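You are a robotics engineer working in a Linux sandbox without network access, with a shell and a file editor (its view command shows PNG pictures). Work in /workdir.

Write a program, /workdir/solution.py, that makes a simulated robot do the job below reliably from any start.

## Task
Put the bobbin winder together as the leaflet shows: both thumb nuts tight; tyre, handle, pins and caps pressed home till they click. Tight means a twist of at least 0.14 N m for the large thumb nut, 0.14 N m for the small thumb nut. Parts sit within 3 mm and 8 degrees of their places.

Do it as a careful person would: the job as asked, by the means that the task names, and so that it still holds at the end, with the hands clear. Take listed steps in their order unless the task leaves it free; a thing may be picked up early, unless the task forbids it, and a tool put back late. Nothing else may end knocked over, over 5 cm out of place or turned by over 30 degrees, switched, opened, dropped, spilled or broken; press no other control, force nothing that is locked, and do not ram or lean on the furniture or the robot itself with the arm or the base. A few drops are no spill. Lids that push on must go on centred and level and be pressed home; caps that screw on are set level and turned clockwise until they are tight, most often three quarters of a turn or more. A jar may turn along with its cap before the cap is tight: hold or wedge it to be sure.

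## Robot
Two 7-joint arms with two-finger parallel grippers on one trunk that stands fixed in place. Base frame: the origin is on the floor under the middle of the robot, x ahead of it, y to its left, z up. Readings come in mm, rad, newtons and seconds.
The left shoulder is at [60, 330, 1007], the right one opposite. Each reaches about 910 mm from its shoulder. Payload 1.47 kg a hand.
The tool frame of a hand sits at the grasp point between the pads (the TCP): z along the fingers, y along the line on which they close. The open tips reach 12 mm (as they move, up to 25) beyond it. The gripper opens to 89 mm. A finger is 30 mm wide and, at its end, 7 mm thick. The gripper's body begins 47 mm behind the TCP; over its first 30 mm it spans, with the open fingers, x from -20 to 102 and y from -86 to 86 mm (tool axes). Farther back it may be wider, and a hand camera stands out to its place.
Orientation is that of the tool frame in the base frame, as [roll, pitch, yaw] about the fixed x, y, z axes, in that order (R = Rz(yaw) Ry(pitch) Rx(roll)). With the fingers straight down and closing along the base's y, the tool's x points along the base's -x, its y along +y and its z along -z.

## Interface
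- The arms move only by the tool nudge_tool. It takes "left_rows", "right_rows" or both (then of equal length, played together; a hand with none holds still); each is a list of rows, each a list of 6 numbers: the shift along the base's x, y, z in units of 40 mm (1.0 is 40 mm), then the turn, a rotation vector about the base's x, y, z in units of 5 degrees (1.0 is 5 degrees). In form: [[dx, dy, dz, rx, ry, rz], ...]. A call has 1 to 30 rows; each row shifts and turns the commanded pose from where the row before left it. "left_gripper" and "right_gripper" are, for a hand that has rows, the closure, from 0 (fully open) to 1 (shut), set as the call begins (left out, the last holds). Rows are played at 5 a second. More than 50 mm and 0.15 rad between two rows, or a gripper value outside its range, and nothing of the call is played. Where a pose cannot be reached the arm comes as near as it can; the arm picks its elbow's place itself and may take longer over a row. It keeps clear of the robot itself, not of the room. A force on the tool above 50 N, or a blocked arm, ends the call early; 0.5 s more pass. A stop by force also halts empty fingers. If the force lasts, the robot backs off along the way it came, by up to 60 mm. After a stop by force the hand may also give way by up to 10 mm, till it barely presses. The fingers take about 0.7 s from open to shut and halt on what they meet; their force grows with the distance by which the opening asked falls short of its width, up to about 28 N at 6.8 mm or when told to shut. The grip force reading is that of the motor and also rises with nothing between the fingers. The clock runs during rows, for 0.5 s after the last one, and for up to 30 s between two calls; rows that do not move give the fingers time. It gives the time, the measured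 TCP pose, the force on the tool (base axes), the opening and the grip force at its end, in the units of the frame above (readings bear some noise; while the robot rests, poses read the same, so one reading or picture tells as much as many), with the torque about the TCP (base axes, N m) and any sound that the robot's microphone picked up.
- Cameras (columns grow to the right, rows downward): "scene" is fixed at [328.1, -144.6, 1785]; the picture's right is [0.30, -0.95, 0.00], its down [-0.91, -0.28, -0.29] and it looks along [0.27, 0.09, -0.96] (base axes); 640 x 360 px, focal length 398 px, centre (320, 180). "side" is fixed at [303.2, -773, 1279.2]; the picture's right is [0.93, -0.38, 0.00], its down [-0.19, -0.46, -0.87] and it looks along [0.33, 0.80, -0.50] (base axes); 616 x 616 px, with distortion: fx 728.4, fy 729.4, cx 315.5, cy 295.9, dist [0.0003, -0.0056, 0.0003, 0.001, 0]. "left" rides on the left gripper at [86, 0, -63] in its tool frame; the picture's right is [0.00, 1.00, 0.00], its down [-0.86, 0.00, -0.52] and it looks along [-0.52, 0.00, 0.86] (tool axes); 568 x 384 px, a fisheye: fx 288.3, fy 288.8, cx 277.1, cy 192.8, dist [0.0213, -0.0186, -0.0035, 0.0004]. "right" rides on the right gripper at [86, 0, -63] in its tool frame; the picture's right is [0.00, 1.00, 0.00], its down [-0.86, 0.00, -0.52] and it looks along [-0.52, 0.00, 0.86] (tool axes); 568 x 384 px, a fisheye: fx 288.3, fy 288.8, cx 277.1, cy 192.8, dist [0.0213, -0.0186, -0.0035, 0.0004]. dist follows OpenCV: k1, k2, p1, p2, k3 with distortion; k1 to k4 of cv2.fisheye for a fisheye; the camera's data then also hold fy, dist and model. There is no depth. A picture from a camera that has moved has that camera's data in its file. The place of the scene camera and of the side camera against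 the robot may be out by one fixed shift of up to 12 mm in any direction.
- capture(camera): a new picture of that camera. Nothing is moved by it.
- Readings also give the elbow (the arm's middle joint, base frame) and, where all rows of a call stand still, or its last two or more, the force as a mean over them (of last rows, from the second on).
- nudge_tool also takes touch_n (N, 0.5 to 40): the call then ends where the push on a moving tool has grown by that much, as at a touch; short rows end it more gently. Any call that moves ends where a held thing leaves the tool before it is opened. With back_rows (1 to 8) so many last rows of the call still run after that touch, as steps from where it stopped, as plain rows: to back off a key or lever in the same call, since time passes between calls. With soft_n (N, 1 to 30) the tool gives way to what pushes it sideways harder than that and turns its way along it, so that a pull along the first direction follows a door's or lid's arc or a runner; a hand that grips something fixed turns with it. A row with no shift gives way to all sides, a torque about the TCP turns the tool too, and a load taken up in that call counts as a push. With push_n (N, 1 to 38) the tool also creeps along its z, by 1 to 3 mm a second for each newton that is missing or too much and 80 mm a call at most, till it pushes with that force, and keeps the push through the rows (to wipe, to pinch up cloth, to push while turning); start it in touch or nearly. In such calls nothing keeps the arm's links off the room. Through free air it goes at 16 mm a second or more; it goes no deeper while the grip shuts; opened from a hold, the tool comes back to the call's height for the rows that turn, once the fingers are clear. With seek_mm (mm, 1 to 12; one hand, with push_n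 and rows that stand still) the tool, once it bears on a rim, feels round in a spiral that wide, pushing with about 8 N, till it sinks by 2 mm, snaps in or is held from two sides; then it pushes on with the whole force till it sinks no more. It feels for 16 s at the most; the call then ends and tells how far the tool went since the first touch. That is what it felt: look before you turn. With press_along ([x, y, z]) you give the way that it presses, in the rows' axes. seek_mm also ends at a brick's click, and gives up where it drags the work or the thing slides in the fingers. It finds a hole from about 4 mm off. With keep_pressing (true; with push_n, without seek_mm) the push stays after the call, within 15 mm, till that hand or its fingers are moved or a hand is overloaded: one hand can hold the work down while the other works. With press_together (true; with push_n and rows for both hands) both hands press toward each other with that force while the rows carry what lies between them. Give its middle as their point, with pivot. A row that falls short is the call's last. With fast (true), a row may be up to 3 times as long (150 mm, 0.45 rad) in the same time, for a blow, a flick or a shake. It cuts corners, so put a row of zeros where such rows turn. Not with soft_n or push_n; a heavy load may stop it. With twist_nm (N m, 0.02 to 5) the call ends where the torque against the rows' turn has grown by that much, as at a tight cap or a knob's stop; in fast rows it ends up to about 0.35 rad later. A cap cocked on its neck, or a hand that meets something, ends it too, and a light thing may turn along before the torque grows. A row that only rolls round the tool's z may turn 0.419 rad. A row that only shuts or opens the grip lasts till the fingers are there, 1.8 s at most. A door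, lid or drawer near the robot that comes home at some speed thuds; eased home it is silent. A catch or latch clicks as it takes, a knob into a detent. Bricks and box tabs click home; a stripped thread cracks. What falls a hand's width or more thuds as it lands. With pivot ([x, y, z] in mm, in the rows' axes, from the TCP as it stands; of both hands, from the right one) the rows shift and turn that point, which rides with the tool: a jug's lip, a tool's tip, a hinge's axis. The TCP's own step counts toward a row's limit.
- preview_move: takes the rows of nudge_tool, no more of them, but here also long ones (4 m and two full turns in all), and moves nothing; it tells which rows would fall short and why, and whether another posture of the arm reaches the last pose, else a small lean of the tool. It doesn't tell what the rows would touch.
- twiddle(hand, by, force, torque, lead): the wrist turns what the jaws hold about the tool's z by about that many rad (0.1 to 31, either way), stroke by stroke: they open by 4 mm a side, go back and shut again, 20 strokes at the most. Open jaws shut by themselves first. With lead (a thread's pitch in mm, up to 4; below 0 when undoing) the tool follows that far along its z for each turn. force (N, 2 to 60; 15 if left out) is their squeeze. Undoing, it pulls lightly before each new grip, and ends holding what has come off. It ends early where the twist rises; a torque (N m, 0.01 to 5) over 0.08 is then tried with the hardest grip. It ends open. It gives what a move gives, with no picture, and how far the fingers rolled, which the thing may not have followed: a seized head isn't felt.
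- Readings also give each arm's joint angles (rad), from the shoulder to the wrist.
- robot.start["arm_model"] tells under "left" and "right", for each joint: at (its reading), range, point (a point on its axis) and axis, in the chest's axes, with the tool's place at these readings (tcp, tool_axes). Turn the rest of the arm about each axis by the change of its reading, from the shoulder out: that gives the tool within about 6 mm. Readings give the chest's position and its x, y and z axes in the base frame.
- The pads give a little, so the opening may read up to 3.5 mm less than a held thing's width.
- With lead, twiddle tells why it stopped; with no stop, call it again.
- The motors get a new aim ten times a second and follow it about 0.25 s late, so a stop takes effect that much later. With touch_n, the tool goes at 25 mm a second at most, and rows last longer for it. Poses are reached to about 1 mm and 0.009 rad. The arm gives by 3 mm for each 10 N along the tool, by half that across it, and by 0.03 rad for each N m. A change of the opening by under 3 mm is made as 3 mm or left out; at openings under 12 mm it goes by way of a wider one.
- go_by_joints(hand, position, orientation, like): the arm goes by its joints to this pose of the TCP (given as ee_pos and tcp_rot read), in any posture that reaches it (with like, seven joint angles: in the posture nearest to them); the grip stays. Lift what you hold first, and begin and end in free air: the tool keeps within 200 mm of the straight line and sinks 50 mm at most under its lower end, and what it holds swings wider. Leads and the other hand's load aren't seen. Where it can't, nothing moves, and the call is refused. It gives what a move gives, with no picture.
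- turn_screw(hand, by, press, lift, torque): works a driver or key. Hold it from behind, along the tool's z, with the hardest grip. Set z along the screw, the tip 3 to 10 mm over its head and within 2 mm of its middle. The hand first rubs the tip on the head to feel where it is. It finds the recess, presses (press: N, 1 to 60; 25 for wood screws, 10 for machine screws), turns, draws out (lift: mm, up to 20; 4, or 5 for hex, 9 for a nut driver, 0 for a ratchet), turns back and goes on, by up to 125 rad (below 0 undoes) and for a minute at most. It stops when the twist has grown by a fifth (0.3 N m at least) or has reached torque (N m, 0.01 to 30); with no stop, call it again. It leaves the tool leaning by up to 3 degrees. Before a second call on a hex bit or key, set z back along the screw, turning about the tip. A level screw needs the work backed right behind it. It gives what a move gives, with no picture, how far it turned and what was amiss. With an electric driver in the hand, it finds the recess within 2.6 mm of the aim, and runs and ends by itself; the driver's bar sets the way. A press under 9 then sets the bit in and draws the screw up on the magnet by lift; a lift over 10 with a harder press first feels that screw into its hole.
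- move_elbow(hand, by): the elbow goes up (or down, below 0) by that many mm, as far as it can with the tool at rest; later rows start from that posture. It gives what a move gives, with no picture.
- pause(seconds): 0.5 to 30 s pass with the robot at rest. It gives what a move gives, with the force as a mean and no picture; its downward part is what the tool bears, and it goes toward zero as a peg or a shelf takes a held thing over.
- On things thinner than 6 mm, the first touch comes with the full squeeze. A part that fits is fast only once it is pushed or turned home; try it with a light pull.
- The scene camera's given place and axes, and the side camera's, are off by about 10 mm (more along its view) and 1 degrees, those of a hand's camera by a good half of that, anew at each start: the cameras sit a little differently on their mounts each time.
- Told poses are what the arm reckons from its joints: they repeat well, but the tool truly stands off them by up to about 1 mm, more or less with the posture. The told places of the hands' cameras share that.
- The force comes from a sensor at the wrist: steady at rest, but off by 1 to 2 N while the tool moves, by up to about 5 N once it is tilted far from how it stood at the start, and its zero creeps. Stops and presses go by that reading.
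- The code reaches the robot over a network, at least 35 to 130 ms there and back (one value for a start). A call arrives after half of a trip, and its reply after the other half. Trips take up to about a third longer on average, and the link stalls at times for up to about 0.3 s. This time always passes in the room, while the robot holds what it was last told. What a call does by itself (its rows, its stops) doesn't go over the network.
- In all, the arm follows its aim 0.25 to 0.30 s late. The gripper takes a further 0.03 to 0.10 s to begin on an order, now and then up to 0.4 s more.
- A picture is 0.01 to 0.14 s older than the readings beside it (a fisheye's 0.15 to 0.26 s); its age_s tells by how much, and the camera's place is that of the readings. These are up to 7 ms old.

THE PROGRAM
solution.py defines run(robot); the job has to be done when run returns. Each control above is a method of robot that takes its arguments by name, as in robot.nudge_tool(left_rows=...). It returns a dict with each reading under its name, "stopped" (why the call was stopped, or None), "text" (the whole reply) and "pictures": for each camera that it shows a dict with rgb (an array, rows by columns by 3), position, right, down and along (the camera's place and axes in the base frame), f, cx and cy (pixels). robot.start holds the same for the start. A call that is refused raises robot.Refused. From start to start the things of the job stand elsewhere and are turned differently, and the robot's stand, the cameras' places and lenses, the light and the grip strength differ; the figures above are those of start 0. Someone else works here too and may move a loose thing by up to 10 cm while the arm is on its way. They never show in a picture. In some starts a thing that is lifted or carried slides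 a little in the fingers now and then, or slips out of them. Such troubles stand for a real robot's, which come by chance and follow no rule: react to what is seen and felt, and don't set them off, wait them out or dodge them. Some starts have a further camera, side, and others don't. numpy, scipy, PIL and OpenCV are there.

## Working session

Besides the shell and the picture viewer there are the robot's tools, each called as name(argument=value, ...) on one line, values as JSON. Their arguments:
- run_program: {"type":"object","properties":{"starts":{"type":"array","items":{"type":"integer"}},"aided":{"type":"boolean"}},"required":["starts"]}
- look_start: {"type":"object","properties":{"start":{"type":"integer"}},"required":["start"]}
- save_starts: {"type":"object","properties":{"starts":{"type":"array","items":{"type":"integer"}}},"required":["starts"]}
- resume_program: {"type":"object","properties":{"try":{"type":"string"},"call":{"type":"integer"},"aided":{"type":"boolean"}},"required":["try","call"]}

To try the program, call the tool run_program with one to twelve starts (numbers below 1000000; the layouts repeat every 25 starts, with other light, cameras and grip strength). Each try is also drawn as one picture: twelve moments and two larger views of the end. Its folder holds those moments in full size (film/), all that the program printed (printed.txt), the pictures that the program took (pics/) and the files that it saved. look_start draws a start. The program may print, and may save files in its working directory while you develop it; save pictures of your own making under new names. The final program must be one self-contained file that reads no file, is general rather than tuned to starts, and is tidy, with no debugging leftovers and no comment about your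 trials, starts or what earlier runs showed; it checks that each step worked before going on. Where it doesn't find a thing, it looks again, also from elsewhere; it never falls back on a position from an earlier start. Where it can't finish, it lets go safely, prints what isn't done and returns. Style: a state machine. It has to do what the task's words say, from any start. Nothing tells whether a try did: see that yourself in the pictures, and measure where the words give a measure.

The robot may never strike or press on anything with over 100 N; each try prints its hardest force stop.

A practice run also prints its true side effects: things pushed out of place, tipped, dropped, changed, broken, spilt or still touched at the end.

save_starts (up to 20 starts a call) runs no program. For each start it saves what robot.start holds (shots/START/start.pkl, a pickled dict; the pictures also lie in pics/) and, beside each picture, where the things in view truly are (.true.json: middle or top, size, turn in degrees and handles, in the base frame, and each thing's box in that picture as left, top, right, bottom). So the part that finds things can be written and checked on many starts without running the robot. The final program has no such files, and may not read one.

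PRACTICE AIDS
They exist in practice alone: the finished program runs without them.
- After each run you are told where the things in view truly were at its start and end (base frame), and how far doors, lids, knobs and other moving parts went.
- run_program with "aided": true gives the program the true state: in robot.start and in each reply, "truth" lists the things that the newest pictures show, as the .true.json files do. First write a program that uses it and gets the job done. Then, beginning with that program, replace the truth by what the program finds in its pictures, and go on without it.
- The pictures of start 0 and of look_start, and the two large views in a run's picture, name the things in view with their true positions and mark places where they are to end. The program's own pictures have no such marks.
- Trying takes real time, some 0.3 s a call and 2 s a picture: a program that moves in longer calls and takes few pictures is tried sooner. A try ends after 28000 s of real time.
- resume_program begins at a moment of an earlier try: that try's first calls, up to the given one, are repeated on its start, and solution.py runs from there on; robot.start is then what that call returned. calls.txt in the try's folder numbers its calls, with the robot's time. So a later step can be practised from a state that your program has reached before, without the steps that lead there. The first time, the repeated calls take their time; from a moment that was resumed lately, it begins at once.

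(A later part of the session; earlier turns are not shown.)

```bash
cd /workdir; cat src/s80_job.py
```

```text
from s70_plan import *
# ----------------------------------------------------------------------------
# The job, as a state machine
# ----------------------------------------------------------------------------

# Views for calibrating: shift from the base's middle toward the arm, lean, roll and distance.
CALIBRATION_VIEWS = ((0, 31, 0, 230), (40, 20, 70, 200), (40, 15, 130, 190), (0, 48, 0, 200),
                     (40, 20, -70, 200), (40, 15, -130, 190), (50, 15, 0, 190))
SEAT_SLACK = 1.5        # the hand is planned to stop this far short of the seat
LEAST_TWIST, AMPLE_TWIST = 0.16, 0.2    # N m
LIGHT_PUSH, HELD_PUSH, PUSH = 7.0, 24.0, 37.0
CRANK_SLACK = 3.5
MOST_SETBACKS, MOST_SURVEYS, MOST_LOOKS, MOST_MOVES, MOST_PRESSES, MOST_TURNS = 14, 6, 30, 20, 3, 10    # for each step


class State(Enum):
    CALIBRATE = auto()      # find the base, and from it how each camera sits on its hand
    SURVEY = auto()         # map the table and find the loose parts
    INSPECT = auto()        # look closely at the part that is next
    PLAN = auto()           # choose a grip, or a neighbour that has to go first
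    PICK = auto()
    SET_DOWN = auto()       # leave the part on the table, to be gripped anew
    FIT = auto()            # bring the part onto its post
    PRESS = auto()
    SCREW = auto()
    VERIFY = auto()
    TURN_WHEEL = auto()     # bring the crank to where the leaflet shows it
    CENTRE_FELT = auto()    # push the felt back, if it has slid out from under the spool
    RECOVER = auto()
    LEAVE = auto()
    END = auto()


class Job:
    """Each state is the method of the same name, which returns the next state or raises a Setback."""

    def __init__(self, robot):
        self.arms = [Arm(robot, side) for side in ('left', 'right')]
        self.arm = self.arms[0]     # the one that is away from home
        self.room = None
        self.steps = list(LEAFLET)  # still to do
        self.finds = []
        self.errands = []           # finds to be moved aside first
        self.target = self.carry = None
        self.proud = 0.0            # how far the part on its post still is above its seat
        self.felt_home = False
        self.pin_lean = self.felt_shift = np.zeros(3)
        self.count = Counter()

    def run(self, state=State.CALIBRATE):
        while state is not State.END:
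            HOOKS.get('state', lambda *a: 0)(self, state)  #DEV
            try:
                state = getattr(self, state.name.lower())()
            except Exception as setback:
                HOOKS.get('error', lambda *a: 0)(setback)  #DEV
                print(f'Setback in {state.name}: {setback}')
                self.count['setbacks'] += 1
                beyond = self.count['setbacks'] - MOST_SETBACKS
                state = State.RECOVER if beyond <= 0 else State.LEAVE if beyond <= 3 else State.END
        missing = ', '.join(step.kind.name for step in self.steps)
        print(f'Not done: {missing}.' if missing else 'The bobbin winder is put together.')

    @property
    def step(self):
        return self.steps[0]

    # --- helpers

    def planner(self, body):
        return Planner(self.arms, self.room, body, self.count['misses'])

    def use(self, arm):
        """Gives the table to this arm."""
        if arm is not self.arm:
            self.arm.travel(self.arm.home, self.room)
        self.arm = arm
        return arm

    def spend(self, what, most):
        """Counts an attempt, and tells whether it is still allowed in this step."""
        self.count[what] += 1
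        return self.count[what] <= most

    def sort_finds(self):
        """Decides what each find is, and enters the likely ones in the room."""
        identify(self.finds, [step.kind for step in self.steps if step not in self.room.fitted])
        self.room.loose = [find.body for find in self.finds if find.kind or find.best.score > CLEAR_SCORE]

    def replace_find(self, old, new):
        self.finds = [find for find in self.finds + [new] if find not in (old, None)]
        self.errands = [new if find is old else find for find in self.errands if new or find is not old]
        self.sort_finds()

    def note(self, body):
        """Enters a part that has just been left somewhere."""
        self.replace_find(None, Find({body.kind: Sighting(body, 1.0, 1.0, CLEAR_SCORE)}))

    def track_base(self, view, point):
        """Brings the base to where this view sees it, most exactly at this point; gives the shift there."""
        base = self.room.base
        seen, count = base_in_view(view, base)
        for guess in base_guesses(view, base.p[2])[:2]:
            if guess.rot[:, 0] @ base.rot[:, 0] < 0:
                guess = guess.turned(turn([0, 0, 180]), guess.p)
            other, other_count = base_in_view(view, guess, (9, 5, 3, 2), (3.0, 0.25))
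            if other_count > max(count + 12, 45):
                seen, count = other, other_count
        spot = base.into(point)[:2]
        if count >= 45:
            seen = levelled(seen, spot)
            if norm(seen.out([*spot, 0]) - base.out([*spot, 0])) < 2.5:
                seen = base.toward(seen, min((count - 30) / 45, 1))
            self.room.move_base(Pose(np.r_[seen.p[:2], base.p[2]], seen.rot))
        log('   base', count, self.room.base.p, round(heading(self.room.base.rot[:, 0]), 2))  #DEV
        return self.room.base.out([*spot, 0]) - base.out([*spot, 0])

    def close_views(self, body):
        """Two close views of the body, by the arm that is at work if it is not much the farther one."""
        planner = self.planner(body)
        for arm in sorted(self.arms, key=lambda arm: norm(arm.joints.shoulder - body.centre) - 60 * (arm is self.arm)):
            poses = planner.viewpoints(arm)
            if poses:
                self.use(arm)
                views = []
                for pose in sorted(poses, key=lambda pose: norm(rotvec_of(pose.rot @ arm.pose.rot.T))):
                    arm.travel(pose, self.room, 0)
                    views.append(arm.look())
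                return views
        return []

    def hover(self, stance, aside=0):
        """Brings the hand over a body on the base, and gives the stance's pose as the base is seen from there."""
        arm = self.use(stance.arm)
        arm.travel(stance.pose.shifted(UP * (HOVER + self.proud) + aside), self.room, stance.opening)
        shift = self.track_base(arm.look(), stance.body.centre)
        if norm(shift) > 8:
            raise Setback('the base has been moved')
        return stance.pose.shifted(shift)

    def finishing(self):
        """The state that follows once the part is on its post."""
        return State.SCREW if self.step.finish is Finish.SCREW and not self.felt_home else State.VERIFY

    def step_done(self):
        print(f'Fitted: {self.steps.pop(0).kind.name}')
        self.count.clear()
        self.felt_home, self.proud = False, 0.0
        return State.INSPECT if self.steps else State.LEAVE

    # --- getting to know the place

    def calibrate(self):
        for arm in self.arms:
            if not arm.is_at(arm.home):
                arm.swing(arm.home, arm.joints.posture(arm.home, 0)[0])
            arm.open_to(0)
        for arm in self.arms:
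            if not arm.calibrated:
                self.calibrate_camera(self.use(arm))
        return State.SURVEY

    def locate_base(self, arm, heights):
        """Looks for the base from high up, from one place after the other."""
        for ahead, aside in ((620, -200), (620, 50), (470, -200), (470, 50), (560, -400)):
            pose = aimed(arm.joints.shoulder + [ahead, arm.sign * aside, -250], hand_frame(0, 31), 380)
            arm.swing(pose, arm.joints.posture(pose, 0)[0])
            base = search_base(arm.look(), heights)
            if base:
                return base
        raise Setback('the base is not in sight')

    def calibrate_camera(self, arm):
        base = self.locate_base(arm, arm.joints.shoulder[2] - 250 + np.array([0, -30, 30, -60, 60, -90]))
        room, views = Room(base), []
        for aside, lean, roll, distance in CALIBRATION_VIEWS:
            point = base.p + [0, arm.sign * aside, 0]
            poses = [aimed(point, hand_frame(arm.joints.azimuth(point), lean + more, roll), distance) for more in range(0, 30, 5)]
            poses = [pose.shifted(UP * max(base.p[2] + 100 - pose.p[2], 0)) for pose in poses]
            pose = next((pose for pose in poses if arm.posture(pose, room)[0] is not None), None)
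            if pose:
                arm.travel(pose, room)
                views.append(arm.look())
        _, base, trusted = calibrate(views, base)
        if not trusted:
            raise Setback(f'the pictures of the {arm.side} camera do not agree')
        room = Room(faced(base, views))
        arm.mount, base, _ = calibrate(views, room.base, self.feel_height(arm, room))
        arm.cast = colour_cast([view.correct(arm.mount) for view in views], base)
        log('  calibrated', arm.side, arm.mount, base.p, room.base.p)  #DEV
        if self.room is None:
            self.room = Room(base)
        else:
            gap = self.room.base.p - base.p
            arm.offset = gap if norm(gap) < 4 else gap * UP
            self.room.move_base(base.shifted(arm.offset))
        arm.calibrated = True
        arm.rest()

    def feel_height(self, arm, room):
        """Touches bare places of the base with the finger tips, and gives its height, or None."""
        for spot in ((-38, 15 * arm.sign - 10), (38, -25)):
            point = room.base.out([*spot, 0])
            rot = hand_frame(arm.joints.azimuth(point), 20 if spot[0] > 0 else 15)
            pose = Pose(point - rot @ [-PAD_HALF, 0, tip_reach(0)], rot)
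            if arm.posture(pose, room)[0] is not None:
                arm.travel(pose.shifted(UP * HOVER), room)
                arm.descend(pose.shifted(UP * 5), 4, 0)
                if not arm.stopped:
                    arm.shift(-UP * 10, pace=0.5, touch_n=3)
                touched = arm.stopped
                arm.rest()
                height = arm.pose.out(hand_points(arm.width)[0])[:, 2].min()
                arm.rise(HOVER + 10)
                if touched and abs(height - point[2]) < 4:
                    return height
        return None

    def survey(self):
        if not self.spend('surveys', MOST_SURVEYS):
            return State.LEAVE
        room, views = self.room, []
        if self.finds or room.fitted:
            self.arm.travel(self.arm.home, room)
            base = self.locate_base(self.arm, [room.base.p[2]])
            if base.rot[:, 0] @ room.base.rot[:, 0] < 0:
                base = base.turned(turn([0, 0, 180]), base.p)
            if norm(base.p[:2] - room.base.p[:2]) > 2:
                room.move_base(Pose(np.r_[base.p[:2], room.base.p[2]], base.rot))
        other = self.count['surveys'] % 2 == 0
        for arm in sorted(self.arms, key=lambda arm: arm is not self.arm):
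            views += self.sweep_table(self.use(arm), other)
        mosaic = Mosaic(views, room)
        area = map_room(mosaic, room)
        kinds = [step.kind for step in self.steps if step not in room.fitted]
        self.finds = find_parts(views, mosaic, area, room, kinds)
        self.sort_finds()
        HOOKS.get('survey', lambda *a: 0)(self, views)  #DEV
        self.errands = [find for find in self.finds if find.kind and self.will_be_shut_in(find.body)]
        return State.INSPECT

    def sweep_table(self, arm, other):
        """Views from above of the arm's half of the table; `other` takes them from between the usual places."""
        room, relief, views = self.room, self.room.overview(), []
        for row, aside in enumerate(range(0 if other else 60, 600, 140)):
            for ahead in ((-225, -110, 10) if other else (-170, -50, 70))[::-1 if row % 2 else 1]:
                point = np.array([room.base.p[0] + ahead, room.base.p[1] + arm.sign * aside, room.table])
                pose = aimed(point, hand_frame(arm.joints.azimuth(point) / 2, 31), 200 if other else 220)
                pose = pose.shifted(UP * max(32 - relief.gap(pose.out(arm.cloud(0)), 12), 0))
                if arm.posture(pose, room)[0] is not None:
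                    arm.travel(pose, room, 0)
                    views.append(arm.look())
        return views

    def will_be_shut_in(self, body):
        """Whether the parts that go on the base before this one will make it much harder to grip."""
        if norm(body.centre - self.room.base.p) > 280:
            return False
        later = copy.copy(self.room)
        earlier = itertools.takewhile(lambda step: step.kind is not body.kind, LEAFLET)
        later.fitted = {step: self.room.seat_of(step) for step in earlier}
        cost = Planner(self.arms, later, body).grasp_cost()
        return cost > 6 and cost > Planner(self.arms, self.room, body).grasp_cost() + 2.5

    # --- fetching a part

    def inspect(self):
        kind = self.step.kind
        choices = [find for find in self.finds if find.kind is kind]
        needed = sum(step.kind is kind for step in self.steps)
        if self.felt_home and sum(find.claim(kind) > 0.85 for find in choices) < needed:
            self.room.fitted[self.step] = self.room.seat_of(self.step)
            self.sort_finds()
            return self.step_done()
        self.felt_home = False
        best = max(choices, key=lambda find: find.claim(kind), default=None)
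        if best is None or best.trust < 0.3 and self.count['surveys'] < MOST_SURVEYS:
            return State.SURVEY
        self.target = self.look_closely(self.errands[-1] if self.errands else self.rival(best) or best)
        if self.target in self.errands or self.target and self.target.kind is kind and not self.rival(self.target):
            return State.PLAN
        return State.INSPECT if self.spend('looks', MOST_LOOKS) else State.LEAVE

    def rival(self, find):
        """If this find is doubtful even from near by: another one that might be the part, and has had no close look."""
        kind = self.step.kind
        rivals = [other for other in self.finds if not other.close and other.kind is None and other.claim(kind) > 0.25]
        doubtful = find.close and find.claim(kind) < 0.75
        return max(rivals, key=lambda other: other.claim(kind)) if doubtful and rivals else None

    def look_closely(self, old):
        """Replaces the find by what close views show there, which may be nothing."""
        views = self.close_views(old.body)
        new = find_again(old, views, self.room, [step.kind for step in self.steps])
        HOOKS.get('inspect', lambda *a: 0)(self, old, new, views)  #DEV
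        if new:
            sightings = {kind: seen for kind, seen in new.sightings.items() if new.claim(kind) > 0.45}
            new = Find(sightings, close=True, trust=old.trust) if sightings else None
        self.replace_find(old, new)
        if new and new.kind is WHEEL:
            new.body.crank = find_crank(new.body, views, False, range(0, 360, 2))[0]
< truncated lines 302-348 >
...     show(patch, body.shape, fit, 'hover'); log('   hover', fit.centre - body.centre, '%.2f %.0f' % (fit.match, fit.evidence))  #DEV
        if fit.match < 0.16 and fit.evidence < -4:
            raise Setback(f'the {body.kind.name} is no longer there')
        shift = (fit.centre - body.centre) * [1, 1, 0] * np.clip(fit.match / 0.15 - 1, 0, 1)
        pose = take.pose.shifted(shift)
        arm.descend(pose, 4)
        if not arm.is_at(pose, 2.5):
            raise Setback(f'the fingers met something on their way to the {body.kind.name}')
        arm.grip(take.grip.width, body.kind.name)
        arm.held = replace(body, centre=body.centre + shift).moved(arm.pose.inverse())
        arm.held.centre[1], arm.held.axis = 0, unit(arm.held.axis * [1, 0, 1])
        self.replace_find(self.target, None)
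        arm.rise(HOVER, pace=8)
        on_base = (np.abs(self.room.base.into(self.carry.put.body.centre)[:2]) < BASE_HALF).all()
        return State.FIT if on_base else State.SET_DOWN

    def set_down(self):
        self.lay_down(self.carry.put)
        return State.INSPECT

    def lay_down(self, put):
        arm = self.arm
        arm.travel(put.pose.shifted(UP * HOVER), self.room)
        arm.descend(put.pose.shifted(-UP * 3), 2.5, 9)
        body = replace(put.body, centre=np.r_[arm.load().centre[:2], put.body.centre[2]])
        if angle(body.axis, UP) < body.shape.tipping:
            body = replace(body, centre=body.centre + UP * (body.shape.height / 2 - body.shape.depth(body.axis)), axis=UP)
        arm.open_to(put.opening)
        self.note(body)
        arm.rise(HOVER)

    # --- mounting it

    def fit(self):
        arm, step = self.arm, self.step
        arm.clicked = False
        for reach in (1.5, 2.8, 4.0):
            zero = self.line_up()
            if self.thread_on(zero, reach):
                break
        else:
            raise Setback(f'the {step.kind.name} does not go onto its place')
        if step.post is SPOOL_SOCKET and step.kind is not SPOOL_PIN:
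            arm.glide(self.poised(self.foot_height()), pace=0.5)    # the pin has play in its socket: draw it upright
        arm.descend(self.poised(step.seat - 3, False), 4, 9)
        if step.finish is Finish.CLICK:
            arm.bear_down(zero, HELD_PUSH, self.poised(step.seat - 1.5).p[2])
        elif step.finish is Finish.REST and self.foot_height() > step.seat + 2.5:
            arm.bear_down(zero, LIGHT_PUSH, self.poised(step.seat + 1).p[2])
        self.proud = max(self.foot_height() - step.seat, 0)
        self.felt_home = arm.clicked if step.finish is Finish.CLICK else step.finish is Finish.REST and self.proud < 4
        self.room.fitted[step] = replace(self.room.seat_of(step), crank=arm.load().crank)
        arm.open_to(self.carry.put.opening)
        arm.rise(HOVER)
        return self.finishing()

    def thread_on(self, zero, reach):
        """Dabs the part at its post, then at places round it, and tells whether it has found its way on."""
        arm, entry = self.arm, self.step.entry
        rim, aim = entry, self.pin_lean * (self.step.post is SPOOL_SOCKET)
        for offset in [aim] + [aim + reach * level(yaw) for yaw in range(0, 360, 360 // int(4 * reach))]:
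            arm.glide_free(self.poised(rim + 3).shifted(offset), pace=5)
            arm.descend(self.poised(entry - 4).shifted(offset), 4, 8)
            rim = max(rim, self.foot_height())
            if arm.stopped:
                arm.bear_down(zero, LIGHT_PUSH, self.poised(entry - 3.5).p[2])
            if arm.clicked or self.foot_height() < max(rim - 3.5, entry - 2.8):
                return True
            arm.shift(UP * (rim + 3 - self.foot_height()), pace=5)
        return False

    def line_up(self):
        """Holds the part over its post, looks at both, and brings it down to just above the entry."""
        arm, step, room, put = self.arm, self.step, self.room, self.carry.put
        for _ in range(2):
            seat = room.seat_of(step)
            top = max(room.relief(seat.centre, 80).under(seat.points()).max(), room.base.p[2] + step.entry)
            pose = put.pose.shifted(seat.centre - put.body.centre + UP * (top + 14 - seat.foot[2]))
            if norm((pose.p - arm.pose.p)[:2]) < 8 and arm.is_at(pose, 60):
                arm.glide(pose)
            else:
                arm.travel(pose, room)
            view = arm.look()
            if norm(self.track_base(view, seat.centre)) < 8:
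                break
        if step.post is CRANK_POST:
            crank, match = find_crank(room.part(WHEEL), [view], False, np.arange(-8, 8.1, 0.5))
            log('   crank', heading(room.part(WHEEL).crank), heading(crank), match)  #DEV
            room.part(WHEEL).crank = crank if match > 0.25 else room.part(WHEEL).crank
        self.look_in_hand(view)
        zero = arm.force
        arm.glide_free(self.poised(top + 8 - room.base.p[2]), pace=5)
        return zero

    def look_in_hand(self, view):
        """Corrects where the part sits between the fingers, also if it has slid."""
        arm, load = self.arm, self.arm.load()
        patch = Patch(view, load.centre, load.shape.size + 16)
        closing = arm.pose.rot[:, 1]
        was_up = arm.pose.rot @ self.carry.take.pose.rot[2]
        sideways = unit(cross(closing, was_up))
        frame = np.array([sideways, closing, cross(sideways, closing)]).T
        fit = refine(load.shape, [patch], Fit(load.centre, load.axis), spread=(2, 0.7, 0.5), lean=1, frame=frame)
        slid = max((refine(load.shape, [patch], Fit(load.centre - UP * down, load.axis), spread=(1.5, 0.7, 1.5), lean=3,
                           frame=frame) for down in (-3, 0, 3, 6, 9)), key=lambda fit: fit.evidence)
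        show(patch, load.shape, fit, 'held'); log('   held', fit.centre - load.centre, '%.1f m %.2f' % (angle(fit.axis, load.axis), fit.match), 'slid', slid.centre - load.centre, '%.1f m %.2f' % (angle(slid.axis, load.axis), slid.match))  #DEV
        if slid.match > fit.match + 0.12:
            fit = slid
        if fit.match > 0.2:
            arm.held = replace(load, centre=fit.centre, axis=fit.axis).moved(arm.pose.inverse())

    def poised(self, height, centred=True):
        """The tool's pose that holds the part upright with its foot this high over the base, by default at its post."""
        load, seat = self.arm.load(), self.room.seat_of(self.step)
        upright = self.arm.pose.turned(turn_between(load.axis, UP), load.foot)
        return upright.shifted((seat.foot + UP * (height - self.step.seat) - load.foot) * [centred, centred, 1])

    def foot_height(self):
        return self.arm.load().foot[2] - self.room.base.p[2]

    def press(self):
        self.count['presses'] += 1
        seat, seen = self.room.fitted[self.step], self.target.body
        stance = self.planner(seat).press()
        if not stance:
            raise Setback(f'the fingers cannot get at the {seat.kind.name}')
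        log('  press', stance)  #DEV
        lean = seen.axis * [1, 1, 0]
        home = self.hover(stance, lean * seat.shape.height).shifted(-UP * PRESS_START)
        arm, anchor = self.arm, home.p
        arm.clicked, zero = False, arm.force
        arm.descend(home.shifted(lean * seat.kind.push_face[0] - UP * 3), 4, self.proud + 8)
        if seat.kind.stem:
            arm.shift(UP * 1.5)
            arm.grip(seat.kind.stem, seat.kind.name)
            closing, anchor = arm.pose.rot[:, 1], None
            arm.shift(np.zeros(3), closing * (rotvec_of(turn_between(seen.axis, UP)) @ closing),
                      pivot=(seen.foot - arm.pose.p).tolist())
        arm.bear_down(zero, PUSH, home.p[2] - 3, anchor)
        self.felt_home, self.proud = arm.clicked, 0.0
        arm.open_to(stance.opening)
        arm.rise(HOVER)
        return State.VERIFY

    def screw(self):
        step, nut = self.step, self.room.fitted[self.step]
        stance = self.planner(nut).sweep(105)
        if not stance:
            raise Setback(f'the fingers cannot get at the {nut.kind.name}')
        log('  sweep', stance.sweep, stance)  #DEV
        start, arm = self.hover(stance), self.arm
        arm.descend(start.shifted(UP * self.proud), 4)
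        feed = step.pitch * stance.sweep / 360
        for stroke in range(int((self.proud + 3 * step.pitch) / feed)):
            for _ in range(2):
                if not arm.is_at(start.shifted(UP * self.proud), 1.0):
                    arm.orbit(start.shifted(UP * self.proud), nut.centre + UP * self.proud)
            zero = arm.force, arm.torque
            arm.grip(stance.grip.width, nut.kind.name)
            arm.shift(-UP * (feed + (stroke < 2)), [0, 0, -stance.sweep], pivot=(nut.centre - arm.pose.p).tolist(), twist_nm=0.12)
            self.proud = max(self.proud - feed, 0)
            self.felt_home = bool(arm.stopped) and self.tighten(nut, zero)
            arm.open_to(stance.opening)
            if self.felt_home:
                break
        arm.rise(HOVER)
        return State.VERIFY

    def tighten(self, nut, zero):
        """Turns on in small steps till the twist is ample or the fingers only slip, and tells whether the nut is tight."""
        arm, twists = self.arm, [0.0]
        for _ in range(16):
            twists.append((arm.torque - zero[1] + cross(arm.pose.p - nut.centre, arm.force - zero[0]) / 1000)[2])
            log('   twist %.3f' % twists[-1])  #DEV
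            if np.mean(twists[-2:]) > AMPLE_TWIST:
                return True
            arm.shift(np.zeros(3), [0, 0, -2], pivot=(nut.centre - arm.pose.p).tolist())
        return np.median(twists[-8:]) > LEAST_TWIST

    def verify(self):
        step, room = self.step, self.room
        seat = room.fitted[step]
        views = self.close_views(seat)
        if not views:
            raise Setback(f'no camera gets near the {seat.kind.name}')
        self.track_base(views[-1], seat.centre)
        if step.post in (WHEEL_POST, CRANK_POST) and room.part(WHEEL):
            wheel = room.part(WHEEL)
            crank, match = find_crank(wheel, views, step.post is CRANK_POST, np.arange(0, 360, 1.5))
            log('   crank', wheel.crank is not None and heading(wheel.crank), heading(crank), match)  #DEV
            wheel.crank = crank if match > 0.2 else wheel.crank
            seat.centre = room.seat_of(step).centre
        seen = find_on_post(step, seat, views)
        HOOKS.get('verify', lambda *a: 0)(self, seat, seen, views)  #DEV
        self.proud = max(seen.body.centre[2] - seat.centre[2], 0)
        if seen.match < 0.24 or seen.colour < 0.15 or seen.body.centre[2] < seat.centre[2] - 3:
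            del room.fitted[step]
            return State.SURVEY
        if step.finish is Finish.SCREW and not (self.felt_home and self.proud < 3):
            self.felt_home = False
            raise Setback(f'the {step.kind.name} is not tight yet')
        if step.finish is Finish.CLICK and not self.felt_home and self.count['presses'] < MOST_PRESSES:
            self.target = Find({step.kind: seen})
            return State.PRESS
        if self.proud > 3 and not (self.felt_home and step.finish is Finish.CLICK):
            del room.fitted[step]
            self.felt_home = False
            self.count['presses'] = 0
            self.note(seen.body)
            raise Setback(f'the {step.kind.name} has not gone all the way down')
        if step.post in (WHEEL_POST, CRANK_POST) and room.part(WHEEL) and abs(self.crank_error()) > CRANK_SLACK:
            if self.spend('turns', MOST_TURNS):
                return State.TURN_WHEEL
        if step.post is SPOOL_SOCKET:
            self.pin_lean = find_pin_tip(room.part(SPOOL_PIN), 9 if room.part(SPOOL) else 50, views)
            if room.part(SPOOL):
                self.felt_shift = find_felt(room.part(FELT), room.part(SPOOL), views)
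                if norm(self.felt_shift) > 3 and self.spend('squeezes', MOST_PRESSES):
                    return State.CENTRE_FELT
        return self.step_done()

    def crank_error(self):
        return wrap(heading(self.room.part(WHEEL).crank) - heading(self.room.base.rot[:, 0]) - CRANK_HEADING)

    def turn_wheel(self):
        wheel, error = self.room.part(WHEEL), self.crank_error()
        stance = self.planner(wheel).sweep(abs(error))
        if not stance:
            self.count['turns'] = MOST_TURNS
            return State.VERIFY
        log('  wheel', error, stance.sweep, stance)  #DEV
        by = -np.clip(error, -stance.sweep, stance.sweep)
        if by > 0:
            stance = replace(stance, pose=stance.pose.turned(turn([0, 0, -stance.sweep]), wheel.centre))
        self.proud = 0.0
        pose, arm = self.hover(stance), self.arm
        arm.descend(pose, 4)
        if not arm.is_at(pose, 2.5):
            raise Setback('the fingers met something on their way to the hub')
        arm.grip(stance.grip.width, 'hub')
        arm.shift(np.zeros(3), [0, 0, by], pivot=(wheel.centre - arm.pose.p).tolist(), twist_nm=0.5)
        wheel.crank = turn([0, 0, by]) @ wheel.crank
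        arm.open_to(stance.opening)
        arm.rise(HOVER)
        return State.VERIFY

    def centre_felt(self):
        stance = self.planner(self.room.part(FELT)).squeeze(self.felt_shift)
        if not stance:
            raise Setback('the fingers cannot get at the felt pad')
        log('  squeeze', stance)  #DEV
        pose, arm = self.hover(stance), self.arm
        arm.descend(pose, 4)
        if not arm.is_at(pose, 2.5):
            raise Setback('the fingers met something on their way to the felt pad')
        arm.grip(stance.grip.width, FELT.name)
        arm.open_to(stance.opening)
        arm.rise(HOVER)
        return State.VERIFY

    # --- when things go wrong, and at the end

    def let_go(self):
        """Takes the hand up and away, leaves what it holds on the table, and brings the arm home."""
        arm = self.arm
        if arm.gripping and arm.held is None:
            arm.open_to(arm.width + 6)
        if arm.pose.p[2] < arm.home.p[2] - 20:
            arm.shift(UP * 50, pace=10)
        if arm.held is not None:
            self.lay_down(self.planner(arm.held).put_down(arm) or self.carry.take)
        if self.room:
            arm.travel(arm.home, self.room)

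    def recover(self):
        self.let_go()
        if not all(arm.calibrated for arm in self.arms):
            return State.CALIBRATE
        if self.target in self.finds:
            self.target.trust /= 2
            self.sort_finds()
        lost, self.arm.lost, seat = self.arm.lost, None, self.room.seat_of(self.step)
        self.count['misses'] += lost is None
        if lost and lost.kind is seat.kind and norm((lost.centre - seat.centre)[:2]) < 12:
            self.room.fitted[self.step] = seat
            return State.VERIFY
        return self.finishing() if self.step in self.room.fitted else State.INSPECT

    def leave(self):
        self.let_go()
        for arm in self.arms:
            arm.open_to(OPEN)
        return State.END


def run(robot):
    Job(robot).run()
```

```bash
cd /workdir; sed -n 296,352p src/s80_job.py; cat src/s60_arm.py
```

```text
        if new:
            sightings = {kind: seen for kind, seen in new.sightings.items() if new.claim(kind) > 0.45}
            new = Find(sightings, close=True, trust=old.trust) if sightings else None
        self.replace_find(old, new)
        if new and new.kind is WHEEL:
            new.body.crank = find_crank(new.body, views, False, range(0, 360, 2))[0]
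        return new

    def plan(self):
        if not self.spend('moves', MOST_MOVES):
            return State.LEAVE
        body = self.target.body
        planner = self.planner(body)
        hindrance = self.hindrance(planner)
        if hindrance:
            self.errands.append(hindrance)
            return State.INSPECT
        if self.target in self.errands:
            self.errands.remove(self.target)
            self.carry = planner.aside()
            return State.PICK if self.carry else State.INSPECT
        seat = self.room.seat_of(self.step)
        self.carry = planner.first_carry(replace(seat, centre=seat.centre + UP * SEAT_SLACK))
        if not self.carry:
            raise Setback(f'there is no way to grip the {body.kind.name}')
        return State.PICK

    def hindrance(self, planner):
        """A loose neighbour that lies on the target or keeps the fingers from it, or None."""
        body = planner.body
        near = [find for find in self.finds if find.body in self.room.loose and find.body is not body
                and find not in self.errands and not self.count[find.kind]
                and norm(find.body.centre - body.centre) < body.shape.size + find.body.shape.size + 35]
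        own = Relief(body.centre, 150, np.inf)
        own.heights[own.cells(body.points())] = body.centre[2]
        gains = {find: 10.0 * np.any(find.body.points()[:, 2] > own.under(find.body.points()) + 3) for find in near}
        cost = planner.grasp_cost() if near else 0
        if cost > 7:
            gains = {find: max(gain, cost - planner.grasp_cost([find.body])) for find, gain in gains.items()}
        worst = max(gains, key=gains.get, default=None)
        if worst is None or gains[worst] < 3:
            return None
        self.count[worst.kind] += 1
        return worst

    def pick(self):
        take = self.carry.take
        arm, body = self.use(take.arm), take.body
        log('  carry %.1f grip %.1f' % (self.carry.cost, take.grip.cost), take, self.carry.put)  #DEV
        arm.travel(take.pose.shifted(UP * HOVER), self.room, take.opening)
        patch = Patch(arm.look(), body.centre, body.shape.size + 10)
        fit = refine(body.shape, [patch], Fit(body.centre, body.axis), spread=(1.2, 1.2, 0.3), lean=0.5)
        show(patch, body.shape, fit, 'hover'); log('   hover', fit.centre - body.centre, '%.2f %.0f' % (fit.match, fit.evidence))  #DEV
        if fit.match < 0.16 and fit.evidence < -4:
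            raise Setback(f'the {body.kind.name} is no longer there')
        shift = (fit.centre - body.centre) * [1, 1, 0] * np.clip(fit.match / 0.15 - 1, 0, 1)
        pose = take.pose.shifted(shift)
from s50_find import *
# ----------------------------------------------------------------------------
# One arm
# ----------------------------------------------------------------------------

CAMERA = np.array([86.0, 0.0, -63.0])
SIGHT = np.array([-0.517, 0.0, 0.856])
LINK_FLOOR = 85.0
STILL = np.zeros(6)
LIFTS = ((0, 0), (25, 25), (25, 0), (0, 25), (50, 50), (50, 0), (0, 50), (80, 80), (120, 120))   # at each end of a way


class Setback(Exception):
    """A move did not work out as planned."""


class Arm:
    """An arm with its latest readings, its camera, and the part that it holds (in the tool's frame)."""

    def __init__(self, robot, side):
        self.robot, self.side = robot, side
        self.sign = 1 if side == 'left' else -1
        self.joints = Kinematics(robot.start['arm_model'][side], np.array(robot.start['chest position']))
        self.home = Pose(self.joints.shoulder + [340, self.sign * 150, 15], hand_frame(self.sign * 20, 0))
        self.mount = np.zeros(6)
        self.cast = np.zeros(2, np.float32)
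        self.offset = np.zeros(3)   # from this arm's own reckoning to the room's
        self.held = self.lost = None
        self.gripping = self.clicked = self.calibrated = False
        self.read(robot.start)

    def read(self, reply):
        def value(name):
            return np.array(reply[f'{self.side}_{name}'], float)

        self.pose = Pose(value('ee_pos') + self.offset, Rotation.from_euler('xyz', value('tcp_rot')).as_matrix())
        self.angles, self.force, self.torque = value('joint angles'), value('wrist_force'), value('torque')
        self.width = float(value('gripper_width'))
        self.stopped = reply.get('stopped')
        self.clicked |= bool(re.search('heard:.*(snap|click)', reply.get('text', '')))

    def call(self, control, **arguments):
        self.read(getattr(self.robot, control)(**arguments))
        if self.held is not None and (self.width < 3 or 'left the tool' in str(self.stopped)):
            self.lost, self.held = self.load(), None
            raise Setback(f'the {self.lost.kind.name} slipped out of the fingers')

    def play(self, rows, width=None, **options):
        """Plays rows of shifts (mm) and turns (degrees)."""
        options[f'{self.side}_rows'] = (np.array(rows) / [40, 40, 40, 5, 5, 5]).tolist()
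        if width is not None:
            options[f'{self.side}_gripper'] = float(np.clip(1 - width / OPEN, 0, 1))
        self.call('nudge_tool', **options)

    def shift(self, by, rotvec=(0, 0, 0), pace=25.0, **options):
        count = int(np.clip(np.ceil(max(norm(by) / pace, norm(rotvec) / 8)), 1, 30))
        self.play([np.r_[by, rotvec] / count] * count, **options)

    def glide(self, pose, **options):
        """Goes to the pose in a straight line."""
        self.shift(pose.p - self.pose.p, rotvec_of(pose.rot @ self.pose.rot.T), **options)

    def orbit(self, pose, hub):
        """Goes to the pose so that the point which ends at the hub goes straight."""
        pivot = self.pose.rot @ pose.into(hub)
        self.shift(hub - self.pose.p - pivot, rotvec_of(pose.rot @ self.pose.rot.T), pivot=pivot.tolist())

    def descend(self, pose, touch, slow=6.0):
        """Comes down to the pose, the last few millimetres slowly, and stops at a touch."""
        if self.pose.p[2] > pose.p[2] + slow + 1:
            self.glide(pose.shifted(UP * slow), pace=5, touch_n=touch + 2)
            if self.stopped:
                return
        self.glide(pose, pace=1.0, touch_n=touch)

    def bear_down(self, zero, most, floor, anchor=None):
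        """Pushes down till a click, this force or this height, and eases off again.

        The outstretched arm yields by about a millimetre for each newton, and outward by a third of that. The tool
        gives way to side forces, so that the push stays straight, or else keeps near the anchor.
        """
        rot, way = self.pose.rot, np.zeros(6)
        inward = -level(self.joints.azimuth(self.pose.p))
        for count in range(30):
            force = self.force - zero
            if self.clicked or force[2] > most or self.pose.p[2] < floor:
                break
            down = 0 if norm(force[:2]) > 2.5 and count % 3 else min(most + 1 - force[2], 4 if force[2] > 1.5 else 2.5)
            move = 0.3 * force * [1, 1, 0] + down * (0.3 * inward * (force[2] > 1.5) - UP)
            if anchor is not None and force[2] > 3:
                move += np.clip(0.8 * (anchor - self.pose.p), -2, 2) * [1, 1, 0]
            step = np.r_[move, 0.7 * rotvec_of(rot @ self.pose.rot.T)]
            self.shift(step[:3], step[3:], pace=2.5)
            if self.stopped:
                return
            way += step
        share = np.clip((self.force[2] - zero[2]) / max(-way[2], 1), 0, 1)
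        if share * way[2] < -1.5:
            self.shift(-share * way[:3], -share * way[3:], pace=6)

    def rise(self, height, pace=12.0):
        """Goes straight up by this much."""
        self.glide_free(self.pose.shifted(UP * height), pace=pace)

    def glide_free(self, pose, **options):
        """Glides through what should be free air."""
        for _ in range(2):
            self.glide(pose, **options)
            if self.is_at(pose, 5) or self.stopped and 'left the tool' not in self.stopped:
                break
        if not self.is_at(pose, 6):
            raise Setback(f'the {self.side} arm fell short: {self.stopped}')

    def swing(self, pose, angles):
        """Goes to the pose by the joints; if the robot declines, by rows along the same way."""
        try:
            self.call('go_by_joints', hand=self.side, position=(pose.p - self.offset).tolist(), like=angles.tolist(),
                      orientation=Rotation.from_matrix(pose.rot).as_euler('xyz').tolist())
        except self.robot.Refused:
            way = self.joints.way(self.pose, self.angles, angles, 61)
            rows = [np.r_[b.p - a.p, rotvec_of(b.rot @ a.rot.T)] for a, b in zip(way, way[1:])]
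            self.play(rows[:30])
            if self.is_at(way[30], 15):
                self.play(rows[30:])
        if self.stopped or not self.is_at(pose, 15):
            raise Setback(f'the {self.side} arm was stopped on its way: {self.stopped}')

    def open_to(self, width):
        self.held, self.gripping = None, False
        if abs(self.width - width) > 1.5:
            self.play([STILL], width)

    def grip(self, width, name):
        """Shuts the jaws on something that should be this wide."""
        self.gripping = True
        self.play([STILL], 0)
        if not width - 5 < self.width < width + 2.5:
            raise Setback(f'the fingers did not get hold of the {name}')

    def rest(self):
        self.call('pause', seconds=0.5)

    def look(self):
        self.rest()
        picture = self.robot.capture(camera=self.side)['pictures'][self.side]
        picture = {**picture, 'position': picture['position'] + self.offset}
        return View(picture, self.pose, self.width, self.cast).correct(self.mount)

    def is_at(self, pose, within=3.0):
        return norm(pose.p - self.pose.p) < within and norm(rotvec_of(pose.rot @ self.pose.rot.T)) < within

    def load(self):
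        """The held part, in the room's frame."""
        return self.held.moved(self.pose)

    def cloud(self, width=None):
        """Points of the hand and of what it holds, in the tool's frame; also those at this other opening."""
        carried = [] if self.held is None else [self.held.points()[::15]]
        return np.concatenate([*hand_points(self.width), *carried, *([] if width is None else hand_points(width))])

    def posture(self, pose, room):
        return self.joints.posture(pose, room.table + LINK_FLOOR)

    def travel(self, pose, room, width=None):
        """Goes to a pose in free air: straight up if need be, across by the joints, and straight down.

        The jaws are set to the width once they are clear of everything.
        """
        relief, cloud, origin = room.overview(), self.cloud(width), self.pose

        def gap(place):
            return relief.gap(place.out(cloud), 12)

        for rise, fall in LIFTS:
            start, end = (place.shifted(UP * (lift + max(30 - gap(place), 0))) for place, lift in ((origin, rise), (pose, fall)))
            if self._legs(start, self.angles, end, room, gap):
                self.climb(start, room)
                legs = gap(self.pose) > 5 and self._legs(self.pose, self.angles, end, room, gap)
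                if legs:
                    break
        else:
            raise Setback(f'the {self.side} arm finds no free way')
        if width is not None:
            self.open_to(width)
        for stop, angles in legs:
            if not self.is_at(stop, 1.5):
                self.swing(stop, angles)
        if not self.is_at(pose, 1.5):
            self.glide_free(pose)

    def climb(self, pose, room):
        """Goes up to the pose; by the joints if the straight way ends at a joint's stop."""
        if not self.is_at(pose):
            self.glide(pose)
        angles = self.posture(pose, room)[0]
        if not self.is_at(pose, 8) and angles is not None and np.abs(angles - self.angles).max() < 0.8:
            self.swing(pose, angles)

    def _legs(self, start, angles, end, room, gap, splits=2):
        """Stops on a way by the joints that sags little and stays free, or None."""
        goal = self.posture(end, room)[0]
        if goal is None:
            return None
        way = self.joints.way(start, angles, goal, 25)
        sag = min(start.p[2], end.p[2]) - min(place.p[2] for place in way)
        stray = np.linalg.norm([place.p for place in way] - np.linspace(start.p, end.p, len(way)), axis=1).max()
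        if sag < 35 and stray < 150 and min(map(gap, way)) > min(20, gap(start) - 1):
            return [(end, goal)]
        middle = Pose(np.r_[(start.p[:2] + end.p[:2] + 2 * way[12].p[:2]) / 4, max(start.p[2], end.p[2]) + 10], way[12].rot)
        for inward in (0, 50) if splits else ():
            stop = middle.shifted(-inward * level(self.joints.azimuth(middle.p)))
            stop = stop.shifted(UP * max(30 - gap(stop), 0))
            first = self._legs(start, angles, stop, room, gap, splits - 1)
            second = first and self._legs(stop, first[-1][1], end, room, gap, splits - 1)
            if second:
                return first + second
        return None


def aimed(point, rot, distance, sight=SIGHT):
    """The tool's pose that has this point on a line of sight of its camera, by default in the picture's middle."""
    return Pose(point - rot @ (CAMERA + distance * sight), rot)
```

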